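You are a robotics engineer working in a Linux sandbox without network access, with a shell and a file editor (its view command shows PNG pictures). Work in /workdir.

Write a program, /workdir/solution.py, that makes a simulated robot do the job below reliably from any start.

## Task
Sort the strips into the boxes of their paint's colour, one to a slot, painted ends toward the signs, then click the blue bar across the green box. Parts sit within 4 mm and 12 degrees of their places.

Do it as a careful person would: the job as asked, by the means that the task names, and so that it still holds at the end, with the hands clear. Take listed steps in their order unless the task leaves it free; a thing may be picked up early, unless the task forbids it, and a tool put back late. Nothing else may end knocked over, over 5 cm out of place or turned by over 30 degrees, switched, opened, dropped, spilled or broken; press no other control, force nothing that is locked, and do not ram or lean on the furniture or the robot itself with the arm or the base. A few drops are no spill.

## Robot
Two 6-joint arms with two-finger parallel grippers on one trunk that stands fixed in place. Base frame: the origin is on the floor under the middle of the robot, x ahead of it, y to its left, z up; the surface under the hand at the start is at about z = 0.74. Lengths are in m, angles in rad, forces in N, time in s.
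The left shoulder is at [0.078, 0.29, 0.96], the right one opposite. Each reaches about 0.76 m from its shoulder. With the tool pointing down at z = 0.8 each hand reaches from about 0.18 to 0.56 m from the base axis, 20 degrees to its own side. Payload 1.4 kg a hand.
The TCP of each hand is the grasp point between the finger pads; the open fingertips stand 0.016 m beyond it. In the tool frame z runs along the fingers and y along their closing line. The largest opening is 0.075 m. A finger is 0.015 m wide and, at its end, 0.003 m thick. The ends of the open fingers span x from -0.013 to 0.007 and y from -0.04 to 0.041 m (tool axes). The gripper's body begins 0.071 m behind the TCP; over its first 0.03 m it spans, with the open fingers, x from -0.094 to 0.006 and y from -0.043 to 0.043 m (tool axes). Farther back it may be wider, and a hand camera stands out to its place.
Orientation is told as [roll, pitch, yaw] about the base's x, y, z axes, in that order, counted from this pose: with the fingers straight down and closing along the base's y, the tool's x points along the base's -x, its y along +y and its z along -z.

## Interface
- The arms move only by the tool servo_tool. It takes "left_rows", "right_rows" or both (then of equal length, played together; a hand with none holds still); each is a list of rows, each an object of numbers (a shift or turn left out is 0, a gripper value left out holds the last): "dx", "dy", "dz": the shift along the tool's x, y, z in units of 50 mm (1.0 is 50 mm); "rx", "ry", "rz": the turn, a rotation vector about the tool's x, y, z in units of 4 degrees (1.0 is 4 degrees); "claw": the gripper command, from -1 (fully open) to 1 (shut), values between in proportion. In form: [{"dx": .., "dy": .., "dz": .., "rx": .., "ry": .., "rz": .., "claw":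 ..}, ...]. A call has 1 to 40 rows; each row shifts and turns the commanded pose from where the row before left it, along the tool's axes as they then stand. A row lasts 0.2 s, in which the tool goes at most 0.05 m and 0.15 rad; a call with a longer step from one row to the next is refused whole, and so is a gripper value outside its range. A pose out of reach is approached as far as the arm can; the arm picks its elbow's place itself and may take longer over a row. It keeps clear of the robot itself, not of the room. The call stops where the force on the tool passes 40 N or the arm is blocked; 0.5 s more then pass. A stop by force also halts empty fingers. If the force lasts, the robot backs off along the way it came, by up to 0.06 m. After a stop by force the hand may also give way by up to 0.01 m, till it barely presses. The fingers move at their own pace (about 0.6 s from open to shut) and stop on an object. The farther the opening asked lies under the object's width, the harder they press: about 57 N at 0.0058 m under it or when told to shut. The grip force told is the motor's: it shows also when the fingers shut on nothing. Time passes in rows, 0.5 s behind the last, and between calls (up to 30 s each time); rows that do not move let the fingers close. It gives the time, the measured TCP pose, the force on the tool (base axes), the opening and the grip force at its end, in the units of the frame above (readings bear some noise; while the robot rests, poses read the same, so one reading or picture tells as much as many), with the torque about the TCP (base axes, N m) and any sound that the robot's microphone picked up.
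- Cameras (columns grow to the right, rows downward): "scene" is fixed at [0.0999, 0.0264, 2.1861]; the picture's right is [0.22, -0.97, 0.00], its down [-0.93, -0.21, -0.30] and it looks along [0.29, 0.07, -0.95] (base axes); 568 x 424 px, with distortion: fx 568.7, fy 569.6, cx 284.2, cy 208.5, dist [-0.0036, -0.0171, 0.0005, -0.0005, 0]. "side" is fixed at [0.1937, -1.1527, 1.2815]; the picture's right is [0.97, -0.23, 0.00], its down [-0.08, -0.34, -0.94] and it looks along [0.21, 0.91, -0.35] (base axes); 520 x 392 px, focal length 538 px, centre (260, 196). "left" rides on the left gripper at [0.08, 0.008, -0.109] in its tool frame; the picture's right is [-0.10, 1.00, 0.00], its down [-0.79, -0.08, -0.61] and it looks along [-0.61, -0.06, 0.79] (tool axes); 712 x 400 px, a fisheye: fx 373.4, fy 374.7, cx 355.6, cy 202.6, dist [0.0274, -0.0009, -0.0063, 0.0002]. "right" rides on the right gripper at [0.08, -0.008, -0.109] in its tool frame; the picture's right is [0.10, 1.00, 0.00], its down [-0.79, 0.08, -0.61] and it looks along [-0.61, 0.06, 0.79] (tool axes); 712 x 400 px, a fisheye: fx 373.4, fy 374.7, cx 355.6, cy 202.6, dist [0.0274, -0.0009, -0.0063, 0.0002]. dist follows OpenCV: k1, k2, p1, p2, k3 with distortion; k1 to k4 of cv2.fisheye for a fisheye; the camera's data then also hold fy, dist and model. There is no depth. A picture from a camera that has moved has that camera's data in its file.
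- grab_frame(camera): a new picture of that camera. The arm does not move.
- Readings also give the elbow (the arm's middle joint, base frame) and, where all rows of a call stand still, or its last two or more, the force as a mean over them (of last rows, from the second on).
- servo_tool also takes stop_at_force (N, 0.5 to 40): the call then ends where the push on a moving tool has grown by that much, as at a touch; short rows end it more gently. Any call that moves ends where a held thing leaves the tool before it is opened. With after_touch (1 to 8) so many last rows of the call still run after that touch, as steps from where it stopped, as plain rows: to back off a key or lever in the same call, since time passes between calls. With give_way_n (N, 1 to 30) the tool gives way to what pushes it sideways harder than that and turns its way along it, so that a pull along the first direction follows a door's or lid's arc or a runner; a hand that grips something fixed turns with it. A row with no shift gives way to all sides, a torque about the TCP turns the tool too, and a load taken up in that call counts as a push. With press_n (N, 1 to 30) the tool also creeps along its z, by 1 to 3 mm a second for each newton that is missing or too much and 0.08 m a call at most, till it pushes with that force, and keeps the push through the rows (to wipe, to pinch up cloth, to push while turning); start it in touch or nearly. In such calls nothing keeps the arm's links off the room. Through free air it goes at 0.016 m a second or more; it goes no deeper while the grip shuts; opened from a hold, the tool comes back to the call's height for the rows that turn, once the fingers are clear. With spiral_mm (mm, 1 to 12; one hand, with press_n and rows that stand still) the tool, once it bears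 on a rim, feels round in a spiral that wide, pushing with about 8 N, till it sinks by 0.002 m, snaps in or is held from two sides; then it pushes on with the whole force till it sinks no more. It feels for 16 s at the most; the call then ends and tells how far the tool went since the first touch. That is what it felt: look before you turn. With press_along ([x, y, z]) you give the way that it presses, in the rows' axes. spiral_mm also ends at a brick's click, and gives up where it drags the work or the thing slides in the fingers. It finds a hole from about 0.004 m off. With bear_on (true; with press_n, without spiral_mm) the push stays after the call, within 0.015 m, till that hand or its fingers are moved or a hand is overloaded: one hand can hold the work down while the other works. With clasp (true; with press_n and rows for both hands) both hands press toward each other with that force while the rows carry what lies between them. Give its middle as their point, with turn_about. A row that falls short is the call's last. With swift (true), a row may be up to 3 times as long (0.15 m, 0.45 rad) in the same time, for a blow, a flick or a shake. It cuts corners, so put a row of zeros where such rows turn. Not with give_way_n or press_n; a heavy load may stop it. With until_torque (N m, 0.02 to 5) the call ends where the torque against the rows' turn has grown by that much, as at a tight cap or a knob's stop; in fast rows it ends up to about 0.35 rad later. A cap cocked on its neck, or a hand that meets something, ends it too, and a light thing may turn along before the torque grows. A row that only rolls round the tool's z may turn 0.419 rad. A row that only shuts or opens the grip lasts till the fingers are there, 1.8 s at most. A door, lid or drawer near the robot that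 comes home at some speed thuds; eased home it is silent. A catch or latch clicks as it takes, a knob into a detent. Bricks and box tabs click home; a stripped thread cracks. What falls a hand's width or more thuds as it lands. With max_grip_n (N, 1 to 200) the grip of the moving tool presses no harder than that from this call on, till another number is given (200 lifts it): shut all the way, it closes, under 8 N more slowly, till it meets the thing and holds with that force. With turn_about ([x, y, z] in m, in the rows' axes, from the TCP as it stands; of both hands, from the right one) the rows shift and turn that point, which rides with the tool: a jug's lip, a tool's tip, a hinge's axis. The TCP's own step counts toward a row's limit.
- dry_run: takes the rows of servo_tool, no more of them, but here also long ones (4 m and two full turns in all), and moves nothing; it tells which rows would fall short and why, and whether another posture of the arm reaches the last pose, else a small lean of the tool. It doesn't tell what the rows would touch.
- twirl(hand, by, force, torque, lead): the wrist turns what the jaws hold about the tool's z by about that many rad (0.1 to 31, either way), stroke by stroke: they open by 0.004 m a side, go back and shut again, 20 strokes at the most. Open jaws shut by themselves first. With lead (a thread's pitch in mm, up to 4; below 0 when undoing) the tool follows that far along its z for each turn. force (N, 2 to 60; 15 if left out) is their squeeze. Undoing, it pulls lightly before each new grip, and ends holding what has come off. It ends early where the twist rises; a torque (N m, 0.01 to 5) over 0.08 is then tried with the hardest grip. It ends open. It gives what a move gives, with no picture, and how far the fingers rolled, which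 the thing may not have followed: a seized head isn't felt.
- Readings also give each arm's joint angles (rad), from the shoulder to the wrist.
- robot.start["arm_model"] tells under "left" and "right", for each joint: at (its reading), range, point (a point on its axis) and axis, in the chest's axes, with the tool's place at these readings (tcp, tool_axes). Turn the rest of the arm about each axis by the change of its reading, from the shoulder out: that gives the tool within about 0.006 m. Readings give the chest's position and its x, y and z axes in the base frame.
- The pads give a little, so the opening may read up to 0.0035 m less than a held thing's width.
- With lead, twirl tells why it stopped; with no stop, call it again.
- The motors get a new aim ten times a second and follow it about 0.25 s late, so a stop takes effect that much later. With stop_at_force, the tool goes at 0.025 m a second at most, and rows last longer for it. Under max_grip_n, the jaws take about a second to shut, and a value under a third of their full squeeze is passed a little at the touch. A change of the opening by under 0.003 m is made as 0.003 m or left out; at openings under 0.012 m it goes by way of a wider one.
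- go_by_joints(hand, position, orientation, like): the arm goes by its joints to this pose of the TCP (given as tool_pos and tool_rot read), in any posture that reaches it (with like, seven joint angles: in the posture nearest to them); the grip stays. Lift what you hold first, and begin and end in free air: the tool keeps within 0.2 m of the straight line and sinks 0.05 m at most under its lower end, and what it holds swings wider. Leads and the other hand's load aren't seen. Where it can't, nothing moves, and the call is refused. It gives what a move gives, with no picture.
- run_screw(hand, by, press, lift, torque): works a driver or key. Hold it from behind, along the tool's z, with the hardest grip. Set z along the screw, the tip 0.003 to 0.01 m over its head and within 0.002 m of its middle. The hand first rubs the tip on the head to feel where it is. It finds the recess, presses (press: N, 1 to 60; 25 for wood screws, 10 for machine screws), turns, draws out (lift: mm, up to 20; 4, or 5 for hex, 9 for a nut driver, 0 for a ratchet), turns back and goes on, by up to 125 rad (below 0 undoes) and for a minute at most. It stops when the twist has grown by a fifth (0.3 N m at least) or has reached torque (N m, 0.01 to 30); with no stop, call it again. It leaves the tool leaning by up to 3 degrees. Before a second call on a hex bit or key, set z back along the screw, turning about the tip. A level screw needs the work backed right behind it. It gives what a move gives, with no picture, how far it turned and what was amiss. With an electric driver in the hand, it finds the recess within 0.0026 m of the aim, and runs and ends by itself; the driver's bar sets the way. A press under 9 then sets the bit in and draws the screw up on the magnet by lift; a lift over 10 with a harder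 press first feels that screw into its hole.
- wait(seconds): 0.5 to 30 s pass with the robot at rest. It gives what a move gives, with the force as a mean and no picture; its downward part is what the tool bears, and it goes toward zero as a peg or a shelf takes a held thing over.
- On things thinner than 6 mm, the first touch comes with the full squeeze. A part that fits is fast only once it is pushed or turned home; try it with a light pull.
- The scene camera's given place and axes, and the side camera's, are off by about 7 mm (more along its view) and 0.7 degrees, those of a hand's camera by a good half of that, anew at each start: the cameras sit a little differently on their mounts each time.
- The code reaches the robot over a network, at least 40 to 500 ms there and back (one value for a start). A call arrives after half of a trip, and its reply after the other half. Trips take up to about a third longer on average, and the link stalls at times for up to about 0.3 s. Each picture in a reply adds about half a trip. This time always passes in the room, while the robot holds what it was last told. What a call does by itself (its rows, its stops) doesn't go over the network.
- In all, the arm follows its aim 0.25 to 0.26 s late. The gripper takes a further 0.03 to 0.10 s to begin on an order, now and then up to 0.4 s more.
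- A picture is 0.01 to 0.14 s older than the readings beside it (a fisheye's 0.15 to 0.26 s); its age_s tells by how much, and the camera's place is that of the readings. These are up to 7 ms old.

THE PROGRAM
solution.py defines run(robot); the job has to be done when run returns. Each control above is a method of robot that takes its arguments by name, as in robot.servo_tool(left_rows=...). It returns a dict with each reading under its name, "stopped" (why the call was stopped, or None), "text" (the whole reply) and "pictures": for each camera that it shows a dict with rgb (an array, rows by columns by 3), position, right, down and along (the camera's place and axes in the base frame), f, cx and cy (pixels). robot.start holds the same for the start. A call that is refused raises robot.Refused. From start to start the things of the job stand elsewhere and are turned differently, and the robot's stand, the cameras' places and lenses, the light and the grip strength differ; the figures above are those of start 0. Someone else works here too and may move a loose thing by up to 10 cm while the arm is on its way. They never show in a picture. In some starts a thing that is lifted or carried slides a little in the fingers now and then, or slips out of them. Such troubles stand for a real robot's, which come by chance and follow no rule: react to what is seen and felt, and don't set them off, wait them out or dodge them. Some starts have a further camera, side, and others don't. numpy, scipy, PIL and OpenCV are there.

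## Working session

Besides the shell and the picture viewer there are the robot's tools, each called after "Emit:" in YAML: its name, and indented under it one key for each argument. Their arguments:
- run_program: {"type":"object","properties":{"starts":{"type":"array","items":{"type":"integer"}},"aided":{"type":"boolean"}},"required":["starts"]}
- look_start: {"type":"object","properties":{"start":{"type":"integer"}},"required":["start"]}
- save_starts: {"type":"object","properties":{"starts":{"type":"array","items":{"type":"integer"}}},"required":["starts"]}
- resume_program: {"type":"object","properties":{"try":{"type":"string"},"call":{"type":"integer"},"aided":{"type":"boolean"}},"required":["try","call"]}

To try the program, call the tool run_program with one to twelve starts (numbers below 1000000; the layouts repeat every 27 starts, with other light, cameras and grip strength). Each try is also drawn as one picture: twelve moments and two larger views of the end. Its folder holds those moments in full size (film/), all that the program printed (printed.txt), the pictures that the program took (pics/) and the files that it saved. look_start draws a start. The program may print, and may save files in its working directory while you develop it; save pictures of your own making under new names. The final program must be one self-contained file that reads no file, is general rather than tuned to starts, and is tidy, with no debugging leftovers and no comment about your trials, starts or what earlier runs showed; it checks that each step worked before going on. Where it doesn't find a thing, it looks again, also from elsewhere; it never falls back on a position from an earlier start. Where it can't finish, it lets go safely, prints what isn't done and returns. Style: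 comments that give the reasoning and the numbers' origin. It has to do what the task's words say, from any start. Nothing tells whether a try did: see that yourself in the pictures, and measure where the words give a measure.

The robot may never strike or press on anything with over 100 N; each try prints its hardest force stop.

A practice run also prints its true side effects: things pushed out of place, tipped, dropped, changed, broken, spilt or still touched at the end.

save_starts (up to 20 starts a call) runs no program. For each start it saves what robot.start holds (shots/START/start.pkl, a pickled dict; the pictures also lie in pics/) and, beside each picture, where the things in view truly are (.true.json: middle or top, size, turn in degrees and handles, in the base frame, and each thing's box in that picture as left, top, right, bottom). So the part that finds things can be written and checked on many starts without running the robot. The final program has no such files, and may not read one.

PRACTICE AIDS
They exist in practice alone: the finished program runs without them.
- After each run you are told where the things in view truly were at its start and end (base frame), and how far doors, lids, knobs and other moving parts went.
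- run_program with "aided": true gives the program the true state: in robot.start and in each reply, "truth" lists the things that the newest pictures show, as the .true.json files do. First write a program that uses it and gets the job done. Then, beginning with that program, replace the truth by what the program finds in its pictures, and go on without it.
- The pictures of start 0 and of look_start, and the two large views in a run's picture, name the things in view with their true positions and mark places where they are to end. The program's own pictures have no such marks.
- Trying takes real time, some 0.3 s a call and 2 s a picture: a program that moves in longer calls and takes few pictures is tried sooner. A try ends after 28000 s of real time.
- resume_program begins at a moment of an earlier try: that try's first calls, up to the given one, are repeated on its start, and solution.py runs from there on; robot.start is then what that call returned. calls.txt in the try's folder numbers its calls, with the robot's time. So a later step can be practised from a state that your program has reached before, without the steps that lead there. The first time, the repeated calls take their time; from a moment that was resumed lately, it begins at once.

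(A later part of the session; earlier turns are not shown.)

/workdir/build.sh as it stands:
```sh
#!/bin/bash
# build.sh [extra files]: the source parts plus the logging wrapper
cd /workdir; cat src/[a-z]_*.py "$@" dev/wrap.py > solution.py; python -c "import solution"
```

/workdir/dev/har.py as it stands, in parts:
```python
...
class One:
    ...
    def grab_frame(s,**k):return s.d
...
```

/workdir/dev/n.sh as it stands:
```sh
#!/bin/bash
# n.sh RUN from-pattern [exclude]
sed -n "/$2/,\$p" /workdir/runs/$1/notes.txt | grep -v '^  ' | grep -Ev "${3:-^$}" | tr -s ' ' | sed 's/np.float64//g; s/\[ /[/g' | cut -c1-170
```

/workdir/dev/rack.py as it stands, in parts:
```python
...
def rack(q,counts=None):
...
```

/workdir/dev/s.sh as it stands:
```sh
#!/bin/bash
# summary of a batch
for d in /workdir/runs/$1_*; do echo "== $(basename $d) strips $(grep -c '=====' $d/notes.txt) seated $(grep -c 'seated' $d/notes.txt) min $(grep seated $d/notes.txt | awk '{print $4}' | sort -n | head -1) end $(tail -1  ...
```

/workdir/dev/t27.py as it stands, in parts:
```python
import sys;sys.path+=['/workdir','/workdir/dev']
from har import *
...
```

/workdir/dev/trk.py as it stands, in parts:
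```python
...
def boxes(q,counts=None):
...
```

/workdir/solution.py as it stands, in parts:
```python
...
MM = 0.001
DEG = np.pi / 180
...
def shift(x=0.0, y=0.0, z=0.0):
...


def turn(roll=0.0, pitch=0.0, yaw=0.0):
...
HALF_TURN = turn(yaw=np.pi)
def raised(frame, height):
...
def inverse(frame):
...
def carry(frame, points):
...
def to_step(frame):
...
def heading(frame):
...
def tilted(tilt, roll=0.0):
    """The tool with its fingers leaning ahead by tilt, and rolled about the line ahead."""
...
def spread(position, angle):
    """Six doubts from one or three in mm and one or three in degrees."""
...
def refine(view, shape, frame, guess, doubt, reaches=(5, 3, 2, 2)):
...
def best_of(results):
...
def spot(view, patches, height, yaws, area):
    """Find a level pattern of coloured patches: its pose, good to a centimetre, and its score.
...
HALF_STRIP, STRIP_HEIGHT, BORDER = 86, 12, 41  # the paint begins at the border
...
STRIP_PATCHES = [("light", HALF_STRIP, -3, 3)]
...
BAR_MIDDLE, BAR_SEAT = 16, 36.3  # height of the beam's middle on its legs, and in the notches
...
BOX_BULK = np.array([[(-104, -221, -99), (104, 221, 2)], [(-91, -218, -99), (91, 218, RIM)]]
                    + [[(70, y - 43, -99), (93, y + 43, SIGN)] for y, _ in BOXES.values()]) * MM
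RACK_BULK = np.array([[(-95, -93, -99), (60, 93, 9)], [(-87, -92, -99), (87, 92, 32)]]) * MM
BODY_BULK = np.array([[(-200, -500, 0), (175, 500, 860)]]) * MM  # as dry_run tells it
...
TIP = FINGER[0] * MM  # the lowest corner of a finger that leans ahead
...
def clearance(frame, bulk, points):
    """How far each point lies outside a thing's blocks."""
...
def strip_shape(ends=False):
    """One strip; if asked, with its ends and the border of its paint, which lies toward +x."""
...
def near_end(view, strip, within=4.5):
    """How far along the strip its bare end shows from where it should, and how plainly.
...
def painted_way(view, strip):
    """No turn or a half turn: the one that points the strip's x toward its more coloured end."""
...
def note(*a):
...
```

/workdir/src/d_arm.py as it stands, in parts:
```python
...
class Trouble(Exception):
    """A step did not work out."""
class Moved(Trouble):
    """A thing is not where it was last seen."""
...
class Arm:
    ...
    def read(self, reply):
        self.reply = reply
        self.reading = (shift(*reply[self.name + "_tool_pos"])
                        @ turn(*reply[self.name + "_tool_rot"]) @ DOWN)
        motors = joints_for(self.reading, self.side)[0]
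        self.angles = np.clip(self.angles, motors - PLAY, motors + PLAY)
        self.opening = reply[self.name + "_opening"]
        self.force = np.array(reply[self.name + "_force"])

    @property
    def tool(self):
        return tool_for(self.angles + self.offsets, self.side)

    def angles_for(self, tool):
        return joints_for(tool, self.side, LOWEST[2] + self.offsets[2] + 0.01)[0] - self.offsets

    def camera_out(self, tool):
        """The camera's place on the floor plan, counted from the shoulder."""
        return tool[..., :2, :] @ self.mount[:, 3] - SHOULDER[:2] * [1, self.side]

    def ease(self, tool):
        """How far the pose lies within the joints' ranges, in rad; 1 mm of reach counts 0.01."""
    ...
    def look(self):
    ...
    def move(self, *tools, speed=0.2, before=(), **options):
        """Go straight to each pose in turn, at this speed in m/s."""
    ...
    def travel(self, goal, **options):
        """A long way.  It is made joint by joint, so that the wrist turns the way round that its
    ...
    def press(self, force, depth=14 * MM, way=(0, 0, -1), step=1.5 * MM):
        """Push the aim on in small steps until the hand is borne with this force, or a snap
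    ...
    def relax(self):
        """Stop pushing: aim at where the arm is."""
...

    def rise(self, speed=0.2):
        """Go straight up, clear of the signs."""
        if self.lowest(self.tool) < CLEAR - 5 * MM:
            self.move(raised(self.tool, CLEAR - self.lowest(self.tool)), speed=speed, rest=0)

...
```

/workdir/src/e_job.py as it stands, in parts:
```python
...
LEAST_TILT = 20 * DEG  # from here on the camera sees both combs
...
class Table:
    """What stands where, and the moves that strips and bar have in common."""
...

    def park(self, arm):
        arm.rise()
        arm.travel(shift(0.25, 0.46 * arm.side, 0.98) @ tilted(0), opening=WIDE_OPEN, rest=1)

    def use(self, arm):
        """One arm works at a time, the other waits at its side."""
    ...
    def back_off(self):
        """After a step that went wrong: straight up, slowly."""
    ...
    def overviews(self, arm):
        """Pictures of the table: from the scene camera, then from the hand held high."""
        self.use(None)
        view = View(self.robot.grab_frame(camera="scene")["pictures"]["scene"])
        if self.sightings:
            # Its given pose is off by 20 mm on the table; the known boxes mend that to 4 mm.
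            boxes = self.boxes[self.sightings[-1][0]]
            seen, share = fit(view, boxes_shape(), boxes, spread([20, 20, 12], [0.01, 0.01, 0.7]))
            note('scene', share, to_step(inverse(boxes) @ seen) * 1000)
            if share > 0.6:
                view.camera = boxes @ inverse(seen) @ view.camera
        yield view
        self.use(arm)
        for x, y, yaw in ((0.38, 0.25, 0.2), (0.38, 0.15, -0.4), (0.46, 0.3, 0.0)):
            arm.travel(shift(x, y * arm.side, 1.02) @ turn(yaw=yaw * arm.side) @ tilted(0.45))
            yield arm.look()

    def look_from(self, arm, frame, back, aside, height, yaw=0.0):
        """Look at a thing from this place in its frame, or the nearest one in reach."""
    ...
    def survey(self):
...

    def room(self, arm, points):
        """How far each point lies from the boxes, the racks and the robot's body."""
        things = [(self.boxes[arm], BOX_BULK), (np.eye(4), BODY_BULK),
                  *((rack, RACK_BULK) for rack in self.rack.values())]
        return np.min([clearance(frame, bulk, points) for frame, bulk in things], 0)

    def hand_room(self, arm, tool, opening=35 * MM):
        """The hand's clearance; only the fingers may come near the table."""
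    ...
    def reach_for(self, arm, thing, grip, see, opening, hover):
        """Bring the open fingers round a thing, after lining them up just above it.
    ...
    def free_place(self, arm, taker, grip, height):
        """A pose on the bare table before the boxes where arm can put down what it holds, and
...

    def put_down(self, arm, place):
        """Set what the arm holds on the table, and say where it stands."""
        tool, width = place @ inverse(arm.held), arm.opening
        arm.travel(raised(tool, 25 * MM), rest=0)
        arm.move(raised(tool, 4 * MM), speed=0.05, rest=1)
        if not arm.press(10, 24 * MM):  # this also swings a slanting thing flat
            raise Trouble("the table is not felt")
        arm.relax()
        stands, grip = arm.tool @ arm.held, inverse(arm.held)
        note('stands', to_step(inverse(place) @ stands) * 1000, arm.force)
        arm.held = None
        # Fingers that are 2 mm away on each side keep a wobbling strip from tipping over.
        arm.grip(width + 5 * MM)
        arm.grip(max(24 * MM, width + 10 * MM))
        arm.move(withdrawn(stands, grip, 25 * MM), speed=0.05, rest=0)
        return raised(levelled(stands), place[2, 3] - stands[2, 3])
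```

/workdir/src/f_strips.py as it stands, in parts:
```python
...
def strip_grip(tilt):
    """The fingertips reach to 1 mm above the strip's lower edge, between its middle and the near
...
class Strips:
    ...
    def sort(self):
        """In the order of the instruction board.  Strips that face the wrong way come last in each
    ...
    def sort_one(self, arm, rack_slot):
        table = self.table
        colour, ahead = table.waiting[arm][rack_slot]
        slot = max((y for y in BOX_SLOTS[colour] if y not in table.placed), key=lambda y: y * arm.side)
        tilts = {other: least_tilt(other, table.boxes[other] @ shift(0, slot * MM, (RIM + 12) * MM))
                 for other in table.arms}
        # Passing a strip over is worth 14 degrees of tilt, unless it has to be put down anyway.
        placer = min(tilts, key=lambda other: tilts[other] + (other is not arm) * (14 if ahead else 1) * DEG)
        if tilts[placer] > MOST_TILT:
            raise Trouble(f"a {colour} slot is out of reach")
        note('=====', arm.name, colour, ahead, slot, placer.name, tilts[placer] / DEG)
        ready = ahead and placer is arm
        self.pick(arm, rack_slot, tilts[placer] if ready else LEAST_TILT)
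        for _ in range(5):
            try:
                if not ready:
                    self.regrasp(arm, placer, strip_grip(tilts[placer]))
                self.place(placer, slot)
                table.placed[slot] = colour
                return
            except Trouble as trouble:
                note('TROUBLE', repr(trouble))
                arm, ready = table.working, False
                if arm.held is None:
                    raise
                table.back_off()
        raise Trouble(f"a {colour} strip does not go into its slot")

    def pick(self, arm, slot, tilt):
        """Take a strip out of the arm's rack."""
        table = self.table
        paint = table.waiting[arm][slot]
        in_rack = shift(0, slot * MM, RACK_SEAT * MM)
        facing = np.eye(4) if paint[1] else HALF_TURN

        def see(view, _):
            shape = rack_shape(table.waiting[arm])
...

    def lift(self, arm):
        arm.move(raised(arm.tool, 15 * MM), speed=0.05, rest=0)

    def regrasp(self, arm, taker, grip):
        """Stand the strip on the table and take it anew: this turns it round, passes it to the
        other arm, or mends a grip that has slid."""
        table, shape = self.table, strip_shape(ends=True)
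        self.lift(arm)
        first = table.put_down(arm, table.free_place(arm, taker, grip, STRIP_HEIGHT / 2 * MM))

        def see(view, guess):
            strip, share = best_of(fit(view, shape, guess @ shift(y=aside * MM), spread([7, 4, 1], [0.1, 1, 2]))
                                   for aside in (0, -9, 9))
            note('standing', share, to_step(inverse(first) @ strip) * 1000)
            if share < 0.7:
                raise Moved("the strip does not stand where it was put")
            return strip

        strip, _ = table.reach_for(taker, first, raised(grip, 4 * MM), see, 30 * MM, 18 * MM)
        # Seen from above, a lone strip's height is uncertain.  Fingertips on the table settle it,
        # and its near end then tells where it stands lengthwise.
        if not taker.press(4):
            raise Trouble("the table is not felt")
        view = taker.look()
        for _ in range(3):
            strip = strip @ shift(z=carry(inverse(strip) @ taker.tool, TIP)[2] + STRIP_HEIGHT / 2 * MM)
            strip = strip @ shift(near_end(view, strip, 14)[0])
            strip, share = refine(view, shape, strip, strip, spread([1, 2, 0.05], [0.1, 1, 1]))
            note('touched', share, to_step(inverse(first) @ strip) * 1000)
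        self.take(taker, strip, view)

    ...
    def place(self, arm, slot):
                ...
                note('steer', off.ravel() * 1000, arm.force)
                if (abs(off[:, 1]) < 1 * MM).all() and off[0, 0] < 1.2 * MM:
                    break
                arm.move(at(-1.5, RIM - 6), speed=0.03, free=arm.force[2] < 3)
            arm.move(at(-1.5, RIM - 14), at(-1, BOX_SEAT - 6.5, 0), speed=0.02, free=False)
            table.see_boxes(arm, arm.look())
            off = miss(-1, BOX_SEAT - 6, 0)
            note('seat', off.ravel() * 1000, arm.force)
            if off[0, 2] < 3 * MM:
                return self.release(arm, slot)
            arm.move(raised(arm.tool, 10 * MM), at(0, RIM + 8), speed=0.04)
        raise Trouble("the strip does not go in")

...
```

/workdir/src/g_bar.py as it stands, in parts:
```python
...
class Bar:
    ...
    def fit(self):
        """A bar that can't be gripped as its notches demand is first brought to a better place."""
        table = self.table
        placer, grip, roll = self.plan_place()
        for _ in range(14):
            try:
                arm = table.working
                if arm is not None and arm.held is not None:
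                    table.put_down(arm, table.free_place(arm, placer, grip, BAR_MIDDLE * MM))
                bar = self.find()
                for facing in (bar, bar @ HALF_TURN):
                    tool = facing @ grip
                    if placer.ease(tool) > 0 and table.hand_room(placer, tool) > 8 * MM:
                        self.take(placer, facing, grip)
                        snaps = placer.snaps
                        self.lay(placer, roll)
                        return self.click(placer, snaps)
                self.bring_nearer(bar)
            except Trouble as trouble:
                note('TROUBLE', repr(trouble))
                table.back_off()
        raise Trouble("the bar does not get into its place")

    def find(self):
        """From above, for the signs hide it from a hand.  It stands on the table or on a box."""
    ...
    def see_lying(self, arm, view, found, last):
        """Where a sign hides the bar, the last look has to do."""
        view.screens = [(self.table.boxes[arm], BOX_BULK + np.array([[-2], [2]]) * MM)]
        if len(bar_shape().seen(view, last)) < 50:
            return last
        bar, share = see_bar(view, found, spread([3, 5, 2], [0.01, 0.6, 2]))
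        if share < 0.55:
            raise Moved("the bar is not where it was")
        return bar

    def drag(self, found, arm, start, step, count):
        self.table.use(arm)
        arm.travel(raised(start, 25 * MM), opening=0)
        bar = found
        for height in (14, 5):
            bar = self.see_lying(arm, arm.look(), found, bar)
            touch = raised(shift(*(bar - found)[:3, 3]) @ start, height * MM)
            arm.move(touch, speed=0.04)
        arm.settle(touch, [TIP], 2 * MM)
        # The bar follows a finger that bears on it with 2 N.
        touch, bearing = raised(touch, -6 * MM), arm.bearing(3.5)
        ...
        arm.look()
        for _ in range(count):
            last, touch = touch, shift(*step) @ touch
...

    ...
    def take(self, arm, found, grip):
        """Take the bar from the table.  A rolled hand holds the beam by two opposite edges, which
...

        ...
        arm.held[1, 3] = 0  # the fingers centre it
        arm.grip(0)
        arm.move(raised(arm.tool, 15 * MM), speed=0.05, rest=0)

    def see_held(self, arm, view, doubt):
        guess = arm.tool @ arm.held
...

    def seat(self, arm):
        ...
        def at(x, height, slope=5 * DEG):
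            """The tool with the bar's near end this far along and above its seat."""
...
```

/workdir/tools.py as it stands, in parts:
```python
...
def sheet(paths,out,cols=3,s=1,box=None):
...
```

View /workdir/v/a.png

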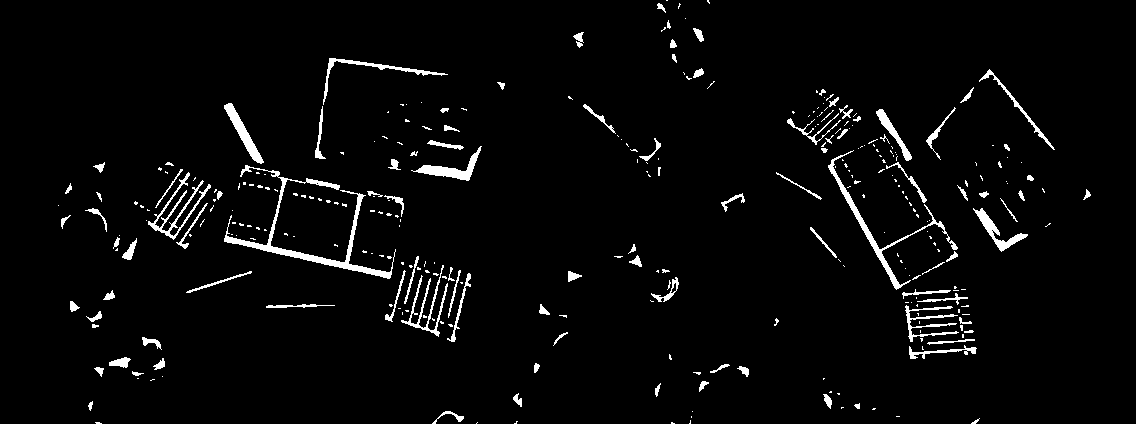

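```bash
cd /workdir; python - <<'E'
p='src/f_strips.py';s=open(p).read()
old=s[s.index("        ready = ahead and placer is arm\n"):s.index("    def pick(self")]
new='''        grip, ready, standing = strip_grip(tilts[placer]), ahead and placer is arm, None
        self.pick(arm, rack_slot, tilts[placer] if ready else LEAST_TILT)
        for _ in range(8):
            try:
                if not ready:
                    # Standing the strip on the table and taking it anew turns it round, passes it
                    # to the other arm, or mends a grip that has slid.
                    standing = table.put_down(placer, grip) if table.holder else self.find(placer)
                    ready = self.take_up(standing, placer, grip)
                if ready:
                    self.place(placer, slot)
                    table.placed[slot] = colour
                    return
            except Trouble as trouble:
                note('TROUBLE', repr(trouble))
                ready = False
                table.back_off()
        raise Trouble(f"a {colour} strip does not go into its slot")

'''
s=s.replace(old,new).replace("grip, ready, standing = strip_grip(tilts[placer]), ahead and placer is arm, None","grip, ready = strip_grip(tilts[placer]), ahead and placer is arm")
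old=s[s.index("    def lift(self"):s.index("    def see_held(self")]
new='''    def find(self, arm):
        """Look for a strip that stands on the bare table.  Clutter scores under 0.2."""
        table = self.table
        for view in table.overviews(arm):
            view.screens = table.obstacles(arm, 8 * MM)
            strip, score = spot(view, STRIP_PATCHES, STRIP_HEIGHT, np.arange(0, 180, 2) * DEG,
                                (0.15, table.boxes[arm][0, 3] + 0.12, -0.6, 0.7))
            note('spot strip', strip[:2, 3] * 1000, heading(strip) / DEG, score)
            if score > 0.28:
                strip = raised(strip, STRIP_HEIGHT / 2 * MM)
                return strip @ painted_way(view, strip)
        raise Trouble("a strip is lost")

    def take_up(self, standing, placer, wanted):
        """Take a strip from the table: with the grip that is wanted, or else in any way, so that
        it can be put in a better place.  Says whether it is held as wanted."""
        table, shape = self.table, strip_shape(ends=True)
        ways = [(placer, standing, wanted)] + [
            (arm, standing @ facing, strip_grip(tilt * DEG))
            for tilt, arm, facing in product((20, 30, 38, 10, 0), table.arms, (np.eye(4), HALF_TURN))]
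        for arm, strip, grip in ways:
            if arm.ease(strip @ grip) > 0 and table.hand_room(arm, strip @ grip) > 5 * MM:
                break
        else:
            raise Trouble("a strip lies out of reach")

        def see(view, guess):
            """A fit that is off lengthwise finds up to 0.8 of the edges."""
            facing, best = painted_way(view, guess), (None, 0)
            for along, aside in product((0, 15, -15, 30, -30), (0, -9, 9)):
                start = guess @ shift(along * MM, aside * MM) @ facing
                best = best_of([best, fit(view, shape, start, spread([7, 4, 1], [0.1, 1, 2]))])
                if best[1] > 0.95:
                    break
            note('standing', best[1], along, aside, to_step(inverse(standing) @ best[0]) * 1000 if best[1] else None)
            if best[1] < 0.82:
                raise Moved("the strip does not stand where it was")
            return best[0] @ facing

        strip, _ = table.reach_for(arm, strip, raised(grip, 4 * MM), see, 30 * MM, 18 * MM)
        # Seen from above, a lone strip's height is uncertain.  Fingertips on the table settle it,
        # and its near end then tells where it stands lengthwise.
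        if not arm.press(4):
            raise Trouble("the table is not felt")
        view = arm.look()
        facing = painted_way(view, strip)
        for _ in range(3):
            strip = strip @ shift(z=carry(inverse(strip) @ arm.tool, TIP)[2] + STRIP_HEIGHT / 2 * MM)
            if facing is not HALF_TURN:
                strip = strip @ shift(near_end(view, strip, 12)[0])
            strip, share = refine(view, shape, strip @ facing, strip @ facing, spread([1, 2, 0.05], [0.1, 1, 1]))
            strip = strip @ facing
            note('touched', share, to_step(inverse(standing) @ strip) * 1000)
        if share < 0.7:
            raise Moved("the strip is not between the fingers")
        self.take(arm, strip @ facing, view)
        return grip is wanted and facing is not HALF_TURN

'''
s=s.replace(old,new)
s=s.replace("        self.lift(arm)\n        arm.travel(at(-25, 72), rest=0)","        arm.lift()\n        arm.travel(at(-25, 72), rest=0)")
s=s.replace("            if off[0, 2] < 3 * MM:\n","            if off[0, 2] < 4.5 * MM:  # in a slot's mouth it would hang 5 to 9 mm high\n")
open(p,'w').write(s)

p='src/d_arm.py';s=open(p).read()
s=s.replace('''    def rise(self, speed=0.2):''','''    def lift(self):
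        """Draw what it holds gently out of its seat."""
        self.move(raised(self.tool, 15 * MM), speed=0.05, rest=0)

    def rise(self, speed=0.2):''')
open(p,'w').write(s)

p='src/e_job.py';s=open(p).read()
s=s.replace('''    def park(self, arm):''','''    @property
    def holder(self):
        return next((arm for arm in self.arms if arm.held is not None), None)

    def park(self, arm):''')
s=s.replace('''        for x, y, yaw in ((0.38, 0.25, 0.2), (0.38, 0.15, -0.4), (0.46, 0.3, 0.0)):
            arm.travel(shift(x, y * arm.side, 1.02) @ turn(yaw=yaw * arm.side) @ tilted(0.45))
            yield arm.look()
''','''        for x, y, z, yaw, tilt in ((0.38, 0.25, 1.02, 0.2, 0.45), (0.38, 0.15, 1.02, -0.4, 0.45),
                                   (0.46, 0.3, 1.02, 0, 0.45), (0.3, 0.12, 0.9, -0.5, -0.2)):
            arm.travel(shift(x, y * arm.side, z) @ turn(yaw=yaw * arm.side) @ tilted(tilt))
            yield arm.look()
''')
s=s.replace('''    def room(self, arm, points):
        """How far each point lies from the boxes, the racks and the robot's body."""
        things = [(self.boxes[arm], BOX_BULK), (np.eye(4), BODY_BULK),
                  *((rack, RACK_BULK) for rack in self.rack.values())]
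        return np.min([clearance(frame, bulk, points) for frame, bulk in things], 0)
''','''    def obstacles(self, arm, margin=0.0):
        """The poses and blocks of the boxes, the racks and the robot's body."""
        things = [(self.boxes[arm], BOX_BULK), (np.eye(4), BODY_BULK),
                  *((rack, RACK_BULK) for rack in self.rack.values())]
        return [(frame, bulk + [[-margin], [margin]]) for frame, bulk in things]

    def room(self, arm, points):
        """How far each point lies from the nearest obstacle."""
        return np.min([clearance(frame, bulk, points) for frame, bulk in self.obstacles(arm)], 0)
''')
old=s[s.index("    def put_down(self"):s.index("        arm.move(raised(tool, 4 * MM), speed=0.05, rest=1)")]
new='''    def put_down(self, taker, grip):
        """Set what is held on the table for taker and its grip, and say where it stands."""
        arm = self.holder
        height = BAR_MIDDLE if arm.opening > 10 * MM else STRIP_HEIGHT / 2
        place = self.free_place(arm, taker, grip, height * MM)
        tool, width = place @ inverse(arm.held), arm.opening
        arm.lift()
        arm.travel(raised(tool, 25 * MM), rest=0)
'''
s=s.replace(old,new)
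open(p,'w').write(s)

p='src/g_bar.py';s=open(p).read()
s=s.replace('''                arm = table.working
                if arm is not None and arm.held is not None:
                    table.put_down(arm, table.free_place(arm, placer, grip, BAR_MIDDLE * MM))
''','''                if table.holder:
                    table.put_down(placer, grip)
''')
s=s.replace('''        arm.grip(0)
        arm.move(raised(arm.tool, 15 * MM), speed=0.05, rest=0)
''','''        arm.grip(0)
        arm.lift()
''')
s=s.replace('''        arm.look()
        for _ in range(count):''','''        for _ in range(count):''').replace('''        arm.look()
        arm.relax()
        arm.move(raised(arm.tool, 15 * MM), speed=0.04, rest=0)''','''        arm.relax()
        arm.lift()''')
s=s.replace("view.screens = [(self.table.boxes[arm], BOX_BULK + np.array([[-2], [2]]) * MM)]","view.screens = self.table.obstacles(arm, 2 * MM)[:1]")
open(p,'w').write(s)
E
cat > src/h_run.py <<'E'


# ---------------------------------------------------------------------------------- the job

def run(robot):
    table = Table(robot)
    try:
        table.survey()
        Strips(table).sort()
        Bar(table).fit()
        print(f"Done: {len(table.placed)} strips are in their slots and the bar has clicked in.")
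    except (Trouble, robot.Refused) as trouble:
        print(f"Not done, because {trouble}: {len(table.placed)} strips are in their slots, "
              "the others are not, and the bar has not clicked in.")
        note('GIVE UP', repr(trouble))
        table.back_off()
        with suppress(Trouble, robot.Refused):
            if table.holder:
                table.put_down(table.holder, inverse(table.holder.held))
    with suppress(Trouble, robot.Refused):
        table.use(None)
    robot.grab_frame(camera="scene")
E
./build.sh; grep -n "def fit" solution.py
```

```text
324:def fit(view, shape, guess, doubt):
1383:    def fit(self):
1719:def fit(view, shape, guess, doubt):
```

Emit:
run_program:
  starts: [308,313,298,301]

```text
start 308: the program ran to its end; ended at 962 s after 603 calls; force stops 0; side effects: none; picture: runs/024_start308/film.png
truly, at the start (base frame, m): yellow-tipped strip middle [0.378, 0.384, 0.766], turned -75.0 degrees; green-tipped strip middle [0.384, 0.362, 0.766], turned -75.0 degrees; green-tipped strip middle [0.389, 0.341, 0.766], turned 105.0 degrees; yellow-tipped strip middle [0.395, 0.32, 0.766], turned -75.0 degrees; green-tipped strip middle [0.401, 0.299, 0.766], turned -75.0 degrees; yellow-tipped strip middle [0.407, 0.277, 0.766], turned 105.0 degrees; yellow-tipped strip middle [0.412, 0.256, 0.766], turned -75.0 degrees; green-tipped strip middle [0.418, 0.235, 0.766], turned -75.0 degrees; green-tipped strip middle [0.448, -0.254, 0.766], turned -98.0 degrees; red-tipped strip middle [0.445, -0.276, 0.766], turned 82.0 degrees; green-tipped strip middle [0.442, -0.298, 0.766], turned -98.0 degrees; green-tipped strip middle [0.439, -0.32, 0.766], turned -98.0 degrees; red-tipped strip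 middle [0.436, -0.341, 0.766], turned -98.0 degrees; red-tipped strip middle [0.433, -0.363, 0.766], turned -98.0 degrees; green-tipped strip middle [0.43, -0.385, 0.766], turned 82.0 degrees; red-tipped strip middle [0.427, -0.407, 0.766], turned -98.0 degrees
truly, at the end (base frame, m): yellow-tipped strip middle [0.511, 0.186, 0.766], turned -90.0 degrees; green-tipped strip middle [0.511, 0.067, 0.766], turned -90.0 degrees; green-tipped strip middle [0.511, 0.001, 0.766], turned -90.0 degrees; yellow-tipped strip middle [0.512, 0.164, 0.766], turned -90.0 degrees; green-tipped strip middle [0.511, 0.045, 0.766], turned -90.0 degrees; yellow-tipped strip middle [0.511, 0.12, 0.766], turned -90.0 degrees; yellow-tipped strip middle [0.509, 0.142, 0.766], turned -90.0 degrees; green-tipped strip middle [0.511, 0.023, 0.766], turned -90.0 degrees; green-tipped strip middle [0.508, -0.088, 0.766], turned -90.0 degrees; red-tipped strip middle [0.51, -0.14, 0.766], turned -90.0 degrees; green-tipped strip middle [0.509, -0.065, 0.766], turned -90.0 degrees; green-tipped strip middle [0.51, -0.043, 0.766], turned -90.0 degrees; red-tipped strip middle [0.511, -0.206, 0.766], turned -90.0 degrees; red-tipped strip middle [0.511, -0.184, 0.766], turned -90.0 degrees; green-tipped strip middle [0.511, -0.021, 0.766], turned -90.0 degrees; red-tipped strip middle [0.509, -0.162, 0.766], turned -90.0 degrees
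Done: 16 strips are in their slots and the bar has clicked in.

start 313: the program ran to its end; ended at 972 s after 619 calls; force stops 0; side effects: none; picture: runs/024_start313/film.png
truly, at the start (base frame, m): yellow-tipped strip middle [0.424, 0.42, 0.766], turned -91.0 degrees; green-tipped strip middle [0.424, 0.398, 0.766], turned -91.0 degrees; green-tipped strip middle [0.424, 0.376, 0.766], turned 89.0 degrees; yellow-tipped strip middle [0.423, 0.354, 0.766], turned -91.0 degrees; green-tipped strip middle [0.423, 0.332, 0.766], turned -91.0 degrees; yellow-tipped strip middle [0.422, 0.31, 0.766], turned 89.0 degrees; yellow-tipped strip middle [0.422, 0.288, 0.766], turned -91.0 degrees; green-tipped strip middle [0.422, 0.266, 0.766], turned -91.0 degrees; green-tipped strip middle [0.54, -0.307, 0.766], turned -99.0 degrees; red-tipped strip middle [0.537, -0.329, 0.766], turned 81.0 degrees; green-tipped strip middle [0.533, -0.351, 0.766], turned -99.0 degrees; green-tipped strip middle [0.53, -0.373, 0.766], turned -99.0 degrees; red-tipped strip middle [0.526, -0.394, 0.766], turned -99.0 degrees; red-tipped strip middle [0.523, -0.416, 0.766], turned -99.0 degrees; green-tipped strip middle [0.519, -0.438, 0.766], turned 81.0 degrees; red-tipped strip middle [0.516, -0.459, 0.766], turned -99.0 degrees
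truly, at the end (base frame, m): yellow-tipped strip middle [0.51, 0.186, 0.766], turned -90.0 degrees; green-tipped strip middle [0.511, 0.067, 0.766], turned -90.0 degrees; green-tipped strip middle [0.51, 0.001, 0.766], turned -90.0 degrees; yellow-tipped strip middle [0.51, 0.164, 0.766], turned -90.0 degrees; green-tipped strip middle [0.509, 0.045, 0.766], turned -90.0 degrees; yellow-tipped strip middle [0.511, 0.12, 0.766], turned -90.0 degrees; yellow-tipped strip middle [0.51, 0.141, 0.766], turned -90.0 degrees; green-tipped strip middle [0.511, 0.023, 0.766], turned -90.0 degrees; green-tipped strip middle [0.511, -0.087, 0.766], turned -90.0 degrees; red-tipped strip middle [0.51, -0.14, 0.766], turned -90.0 degrees; green-tipped strip middle [0.509, -0.065, 0.766], turned -90.0 degrees; green-tipped strip middle [0.51, -0.043, 0.766], turned -90.0 degrees; red-tipped strip middle [0.511, -0.206, 0.766], turned -90.0 degrees; red-tipped strip middle [0.509, -0.184, 0.766], turned -90.0 degrees; green-tipped strip middle [0.511, -0.021, 0.766], turned -90.0 degrees; red-tipped strip middle [0.511, -0.162, 0.766], turned -90.0 degrees
Done: 16 strips are in their slots and the bar has clicked in.

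start 298: the program ran to its end; ended at 1259 s after 741 calls; force stops 0; side effects: none; picture: runs/024_start298/film.png
truly, at the start (base frame, m): yellow-tipped strip middle [0.458, 0.58, 0.766], turned -66.0 degrees; green-tipped strip middle [0.467, 0.56, 0.766], turned -66.0 degrees; green-tipped strip middle [0.476, 0.539, 0.766], turned 114.0 degrees; yellow-tipped strip middle [0.485, 0.519, 0.766], turned -66.0 degrees; green-tipped strip middle [0.494, 0.499, 0.766], turned -66.0 degrees; yellow-tipped strip middle [0.503, 0.479, 0.766], turned 114.0 degrees; yellow-tipped strip middle [0.512, 0.459, 0.766], turned -66.0 degrees; green-tipped strip middle [0.521, 0.439, 0.766], turned -66.0 degrees; green-tipped strip middle [0.547, -0.145, 0.766], turned -81.0 degrees; red-tipped strip middle [0.55, -0.167, 0.766], turned 99.0 degrees; green-tipped strip middle [0.554, -0.188, 0.766], turned -81.0 degrees; green-tipped strip middle [0.557, -0.21, 0.766], turned -81.0 degrees; red-tipped strip middle [0.561, -0.232, 0.766], turned -81.0 degrees; red-tipped strip middle [0.565, -0.253, 0.766], turned -81.0 degrees; green-tipped strip middle [0.568, -0.275, 0.766], turned 99.0 degrees; red-tipped strip middle [0.572, -0.297, 0.766], turned -81.0 degrees
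truly, at the end (base frame, m): yellow-tipped strip middle [0.56, 0.335, 0.766], turned -90.0 degrees; green-tipped strip middle [0.56, 0.217, 0.766], turned -90.0 degrees; green-tipped strip middle [0.561, 0.151, 0.766], turned -90.0 degrees; yellow-tipped strip middle [0.562, 0.314, 0.766], turned -90.0 degrees; green-tipped strip middle [0.56, 0.195, 0.766], turned -90.0 degrees; yellow-tipped strip middle [0.56, 0.27, 0.766], turned -90.0 degrees; yellow-tipped strip middle [0.562, 0.292, 0.766], turned -90.0 degrees; green-tipped strip middle [0.561, 0.173, 0.766], turned -90.0 degrees; green-tipped strip middle [0.559, 0.063, 0.766], turned -90.0 degrees; red-tipped strip middle [0.561, 0.009, 0.766], turned -90.0 degrees; green-tipped strip middle [0.561, 0.084, 0.766], turned -90.0 degrees; green-tipped strip middle [0.559, 0.106, 0.766], turned -90.0 degrees; red-tipped strip middle [0.56, -0.056, 0.766], turned -90.0 degrees; red-tipped strip middle [0.561, -0.034, 0.766], turned -90.0 degrees; green-tipped strip middle [0.56, 0.129, 0.766], turned -90.0 degrees; red-tipped strip middle [0.559, -0.012, 0.766], turned -90.0 degrees
Done: 16 strips are in their slots and the bar has clicked in.

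start 301: the program ran to its end; ended at 941 s after 611 calls; force stops 0; side effects: none; picture: runs/024_start301/film.png
truly, at the start (base frame, m): yellow-tipped strip middle [0.502, 0.466, 0.766], turned -85.0 degrees; green-tipped strip middle [0.504, 0.444, 0.766], turned -85.0 degrees; green-tipped strip middle [0.505, 0.423, 0.766], turned 95.0 degrees; yellow-tipped strip middle [0.507, 0.401, 0.766], turned -85.0 degrees; green-tipped strip middle [0.509, 0.379, 0.766], turned -85.0 degrees; yellow-tipped strip middle [0.511, 0.357, 0.766], turned 95.0 degrees; yellow-tipped strip middle [0.513, 0.335, 0.766], turned -85.0 degrees; green-tipped strip middle [0.515, 0.313, 0.766], turned -85.0 degrees; green-tipped strip middle [0.431, -0.243, 0.766], turned -88.0 degrees; red-tipped strip middle [0.431, -0.265, 0.766], turned 92.0 degrees; green-tipped strip middle [0.432, -0.287, 0.766], turned -88.0 degrees; green-tipped strip middle [0.433, -0.309, 0.766], turned -88.0 degrees; red-tipped strip middle [0.434, -0.331, 0.766], turned -88.0 degrees; red-tipped strip middle [0.435, -0.353, 0.766], turned -88.0 degrees; green-tipped strip middle [0.436, -0.375, 0.766], turned 92.0 degrees; red-tipped strip middle [0.437, -0.397, 0.766], turned -88.0 degrees
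truly, at the end (base frame, m): yellow-tipped strip middle [0.511, 0.236, 0.766], turned -90.0 degrees; green-tipped strip middle [0.509, 0.117, 0.766], turned -90.0 degrees; green-tipped strip middle [0.51, 0.051, 0.766], turned -90.0 degrees; yellow-tipped strip middle [0.511, 0.214, 0.766], turned -90.0 degrees; green-tipped strip middle [0.509, 0.095, 0.766], turned -90.0 degrees; yellow-tipped strip middle [0.51, 0.17, 0.766], turned -90.0 degrees; yellow-tipped strip middle [0.51, 0.192, 0.766], turned -90.0 degrees; green-tipped strip middle [0.51, 0.073, 0.766], turned -90.0 degrees; green-tipped strip middle [0.51, -0.037, 0.766], turned -90.0 degrees; red-tipped strip middle [0.51, -0.09, 0.766], turned -90.0 degrees; green-tipped strip middle [0.509, -0.015, 0.766], turned -90.0 degrees; green-tipped strip middle [0.51, 0.007, 0.766], turned -90.0 degrees; red-tipped strip middle [0.51, -0.156, 0.766], turned -90.0 degrees; red-tipped strip middle [0.51, -0.134, 0.766], turned -90.0 degrees; green-tipped strip middle [0.511, 0.029, 0.766], turned -90.0 degrees; red-tipped strip middle [0.51, -0.112, 0.766], turned -90.0 degrees
Done: 16 strips are in their slots and the bar has clicked in.
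```

```bash
cd /workdir; dev/s.sh 024; for r in runs/024_*; do grep -E 'standing|touched' $r/notes.txt | awk '{print $3,$4}' | sort | uniq -c | head -8 | tr '\n' ';'; grep paint $r/notes.txt | awk '{print $4}' | sort -n | sed -n '1p;$p' | tr '\n' ' '; echo; done
cat > dev/fin.py <<'E'
"""fin.py RUN: the last scene pictures of a batch, cut to the boxes"""
import sys,glob;sys.path+=['/workdir','/workdir/dev']
import cv2,numpy as np
from tools import sheet
ims=[]
for d in sorted(glob.glob(f'/workdir/runs/{sys.argv[1]}_*')):
    f=sorted(glob.glob(d+'/pics/*scene.png'),key=lambda s:int(s.split('/')[-1].split('_')[0]))[-1];im=cv2.imread(f)
    h=cv2.cvtColor(im,cv2.COLOR_BGR2HSV);m=((h[...,0]>50)&(h[...,0]<85)&(h[...,1]>70)).astype(np.float32)
    y,x=np.unravel_index(np.argmax(cv2.blur(m,(60,60))),m.shape);im=np.pad(im,((110,110),(130,130),(0,0)))[y:y+220,x:x+260]
    im=cv2.resize((255*(im/255.)**.75).astype(np.uint8),None,fx=1.9,fy=1.9,interpolation=cv2.INTER_CUBIC);cv2.putText(im,d.split('start')[-1],(4,20),0,.7,(255,0,255),2);ims.append(im)
sheet(ims,'/workdir/v/a.png',3 if len(ims)>4 else 2,1)
E
python dev/fin.py 024
```

```text
== 024_start298 strips 16 seated 16 min 0.99 end [188 1250] press -11.62 [560.89 149.94 801.75] [-4.8  1.2 22
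[148 938] TROUBLE Trouble('the strip has moved in the fingers')
[188 1250] SOUND heard snap
== 024_start301 strips 16 seated 16 min 0.97 end [167 933] press -11.34 [514.04  41.87 804.23] [-6.8  4.  21.
[167 933] SOUND heard snap
== 024_start308 strips 16 seated 16 min 0.97 end [178 953] press -13.18 [513.94 -14.18 804.16] [-4.4  2.1 21.
[178 953] SOUND heard snap
== 024_start313 strips 16 seated 16 min 0.96 end [174 964] press -13.68 [506.79 -12.9  803.33] [-2.4  1.3 23.
[174 964] SOUND heard snap
      1 standing 0.82;      1 standing 0.89;      1 standing 0.99;     27 standing 1.0;      3 touched 0.99;     21 touched 1.0;31.51 141.32 
      2 standing 0.99;      8 standing 1.0;      1 touched 0.99;     11 touched 1.0;59.96 165.77 
      3 standing 0.98;     12 standing 1.0;      1 touched 0.94;     11 touched 1.0;34.15 110.67 
      1 standing 0.91;     13 standing 1.0;     12 touched 1.0;49.57 119.63 
```

View /workdir/v/a.png

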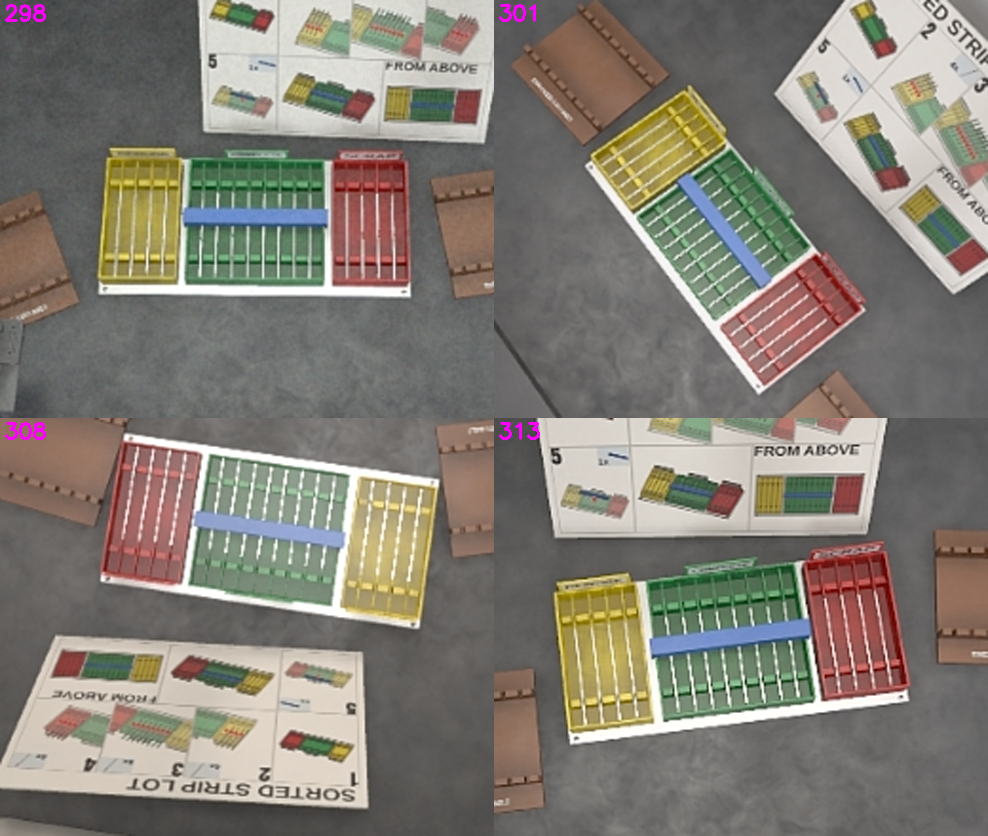

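```bash
cd /workdir; dev/n.sh 024_start298 '^\[14[3-9] ' 'press' | head -40; grep -B3 -A6 'standing 0.8' runs/024_start298/notes.txt | cut -c1-150; cp solution.py old/sol_024.py
```

```text
[143 910] boxes 0.89 [0.19 -0.05 -0.01 0.13 -0.62 -1.44]
[143 910] held 1.0 [-0.06 -1.07] -0.2 1.12
[143 910] steer [0.36 0.18 -1.7 0.37 0.51 -1.85] [5.3 1.4 -0.5]
[144 913] boxes 0.87 [-0.67 -0.48 -0.19 0.59 -0.23 1.58]
[144 913] seat [2.28 0.47 0.95 2.28 -0.15 1.72] [-5.6 -1.9 0.3]
[145 920] boxes 0.89 [-0.61 1.03 0.09 -1.58 0.88 0.15]
[145 920] seated 1.0
[145 920] ===== right red True -152.0 right 22.0
[146 927] rack 0.85 [-0.29 -1.49 0.73 -3.85 -2.35 0.58]
[146 927] at 20.0 [1.65 0.41 0.69 1.64 0.51 0.67]
[147 929] rack 0.8 [-0.68 0.31 -0.05 4.4 2.77 0.52]
[147 929] at 0 [2.02 0.49 0.15 2.02 0.56 0.16]
[147 929] end 0.4 0.88
[148 938] boxes 0.89 [1.54 -1.08 -0.83 -1.4 0.53 -3.84]
[148 938] held 0.94 [0.57 0.73] 2.3 0.71
[148 938] TROUBLE Trouble('the strip has moved in the fingers')
[148 941] free place [322.3 -0.05] 90.0 0.9
[148 959] stands [2.76 -0.58 -1.69 -0.03 -3.76 4.09] [-0.8 -0.5 1.1]
[149 969] paint 128.14
[149 969] standing 1.0 0 0 [2.95 0.11 -0.68 -0.01 -17.83 -1.74]
[149 969] at 18.0 [4.37 0.54 0.75 4.06 0.56 0.04]
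[150 971] paint 126.79
[150 971] standing 1.0 -15 0 [3.09 0.62 -0.65 -0.06 -18.65 0.85]
[150 971] at 0 [0.52 0.37 0.89 0.56 0.63 0.99]
[151 974] paint 118.32
[151 974] touched 1.0 [1.59 0.61 0.44 -0.1 -8.22 1.84]
[151 974] touched 1.0 [2.03 0.66 0.13 -0.13 -10.43 1.49]
[151 974] touched 1.0 [1.93 0.65 0.2 -0.16 -9.93 1.57]
[151 974] end -0.1 1.04
[152 985] boxes 0.88 [-0.25 0.04 0.13 0.54 0.9 1.77]
[152 985] held 1.0 [-0.11 -5.5 ] -0.5 1.33
[153 990] boxes 0.89 [-0.14 0.68 0.35 0.35 -1.94 -0.3 ]
[153 990] held 1.0 [-0.05 -0.77] -0.6 0.97
[153 990] steer [0.98 -0.52 -1.82 0.97 -0.28 -1.67] [6.2 2.7 -0.7]
[154 993] boxes 0.89 [-0.65 0.42 -0.39 0.49 1.24 1.82]
[154 993] seat [0.45 0.3 0.62 0.45 0.02 0.95] [-4.2 -3.2 0.7]
[155 1000] boxes 0.88 [-0.86 0.51 0.55 -2.49 -1.44 2.71]
[155 1000] seated 1.0
[155 1000] ===== right red False -130.0 left 20.0
[156 1006] rack 0.93 [3.21 4.88 -0.43 2.12 -1.7 2.27]
[77 477] press -3.04 [ 343.63 -118.8   756.18] [-2.8 -1.4 11.9]
[77 478] stands [-1.81  2.97 -1.19  1.3   4.54  1.74] [ 0.1 -0.7  0.1]
[78 498] paint 39.58
[78 498] standing 0.89 -30 9 [ -4.78  -4.16   1.53  -0.01 -83.99  13.25]
[78 498] at 18.0 [7.37 5.15 0.41 8.42 4.67 2.91]
[79 501] paint 55.12
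[79 501] standing 0.82 -30 9 [ -13.88   -6.95    1.36    0.4  -122.82    9.05]
[79 501] at 18.0 [8.19 2.78 0.96 8.75 2.83 2.59]
[80 503] paint 45.86
[80 503] standing 1.0 15 0 [  6.79  -6.85   3.47   0.56 -11.11  -2.02]
[80 503] at 18.0 [23.05  0.43  6.28 24.77  0.01  2.27]
[81 506] paint 49.65
[81 506] standing 1.0 0 0 [  7.82  -6.61   1.06   0.52 -26.8   -0.65]
```

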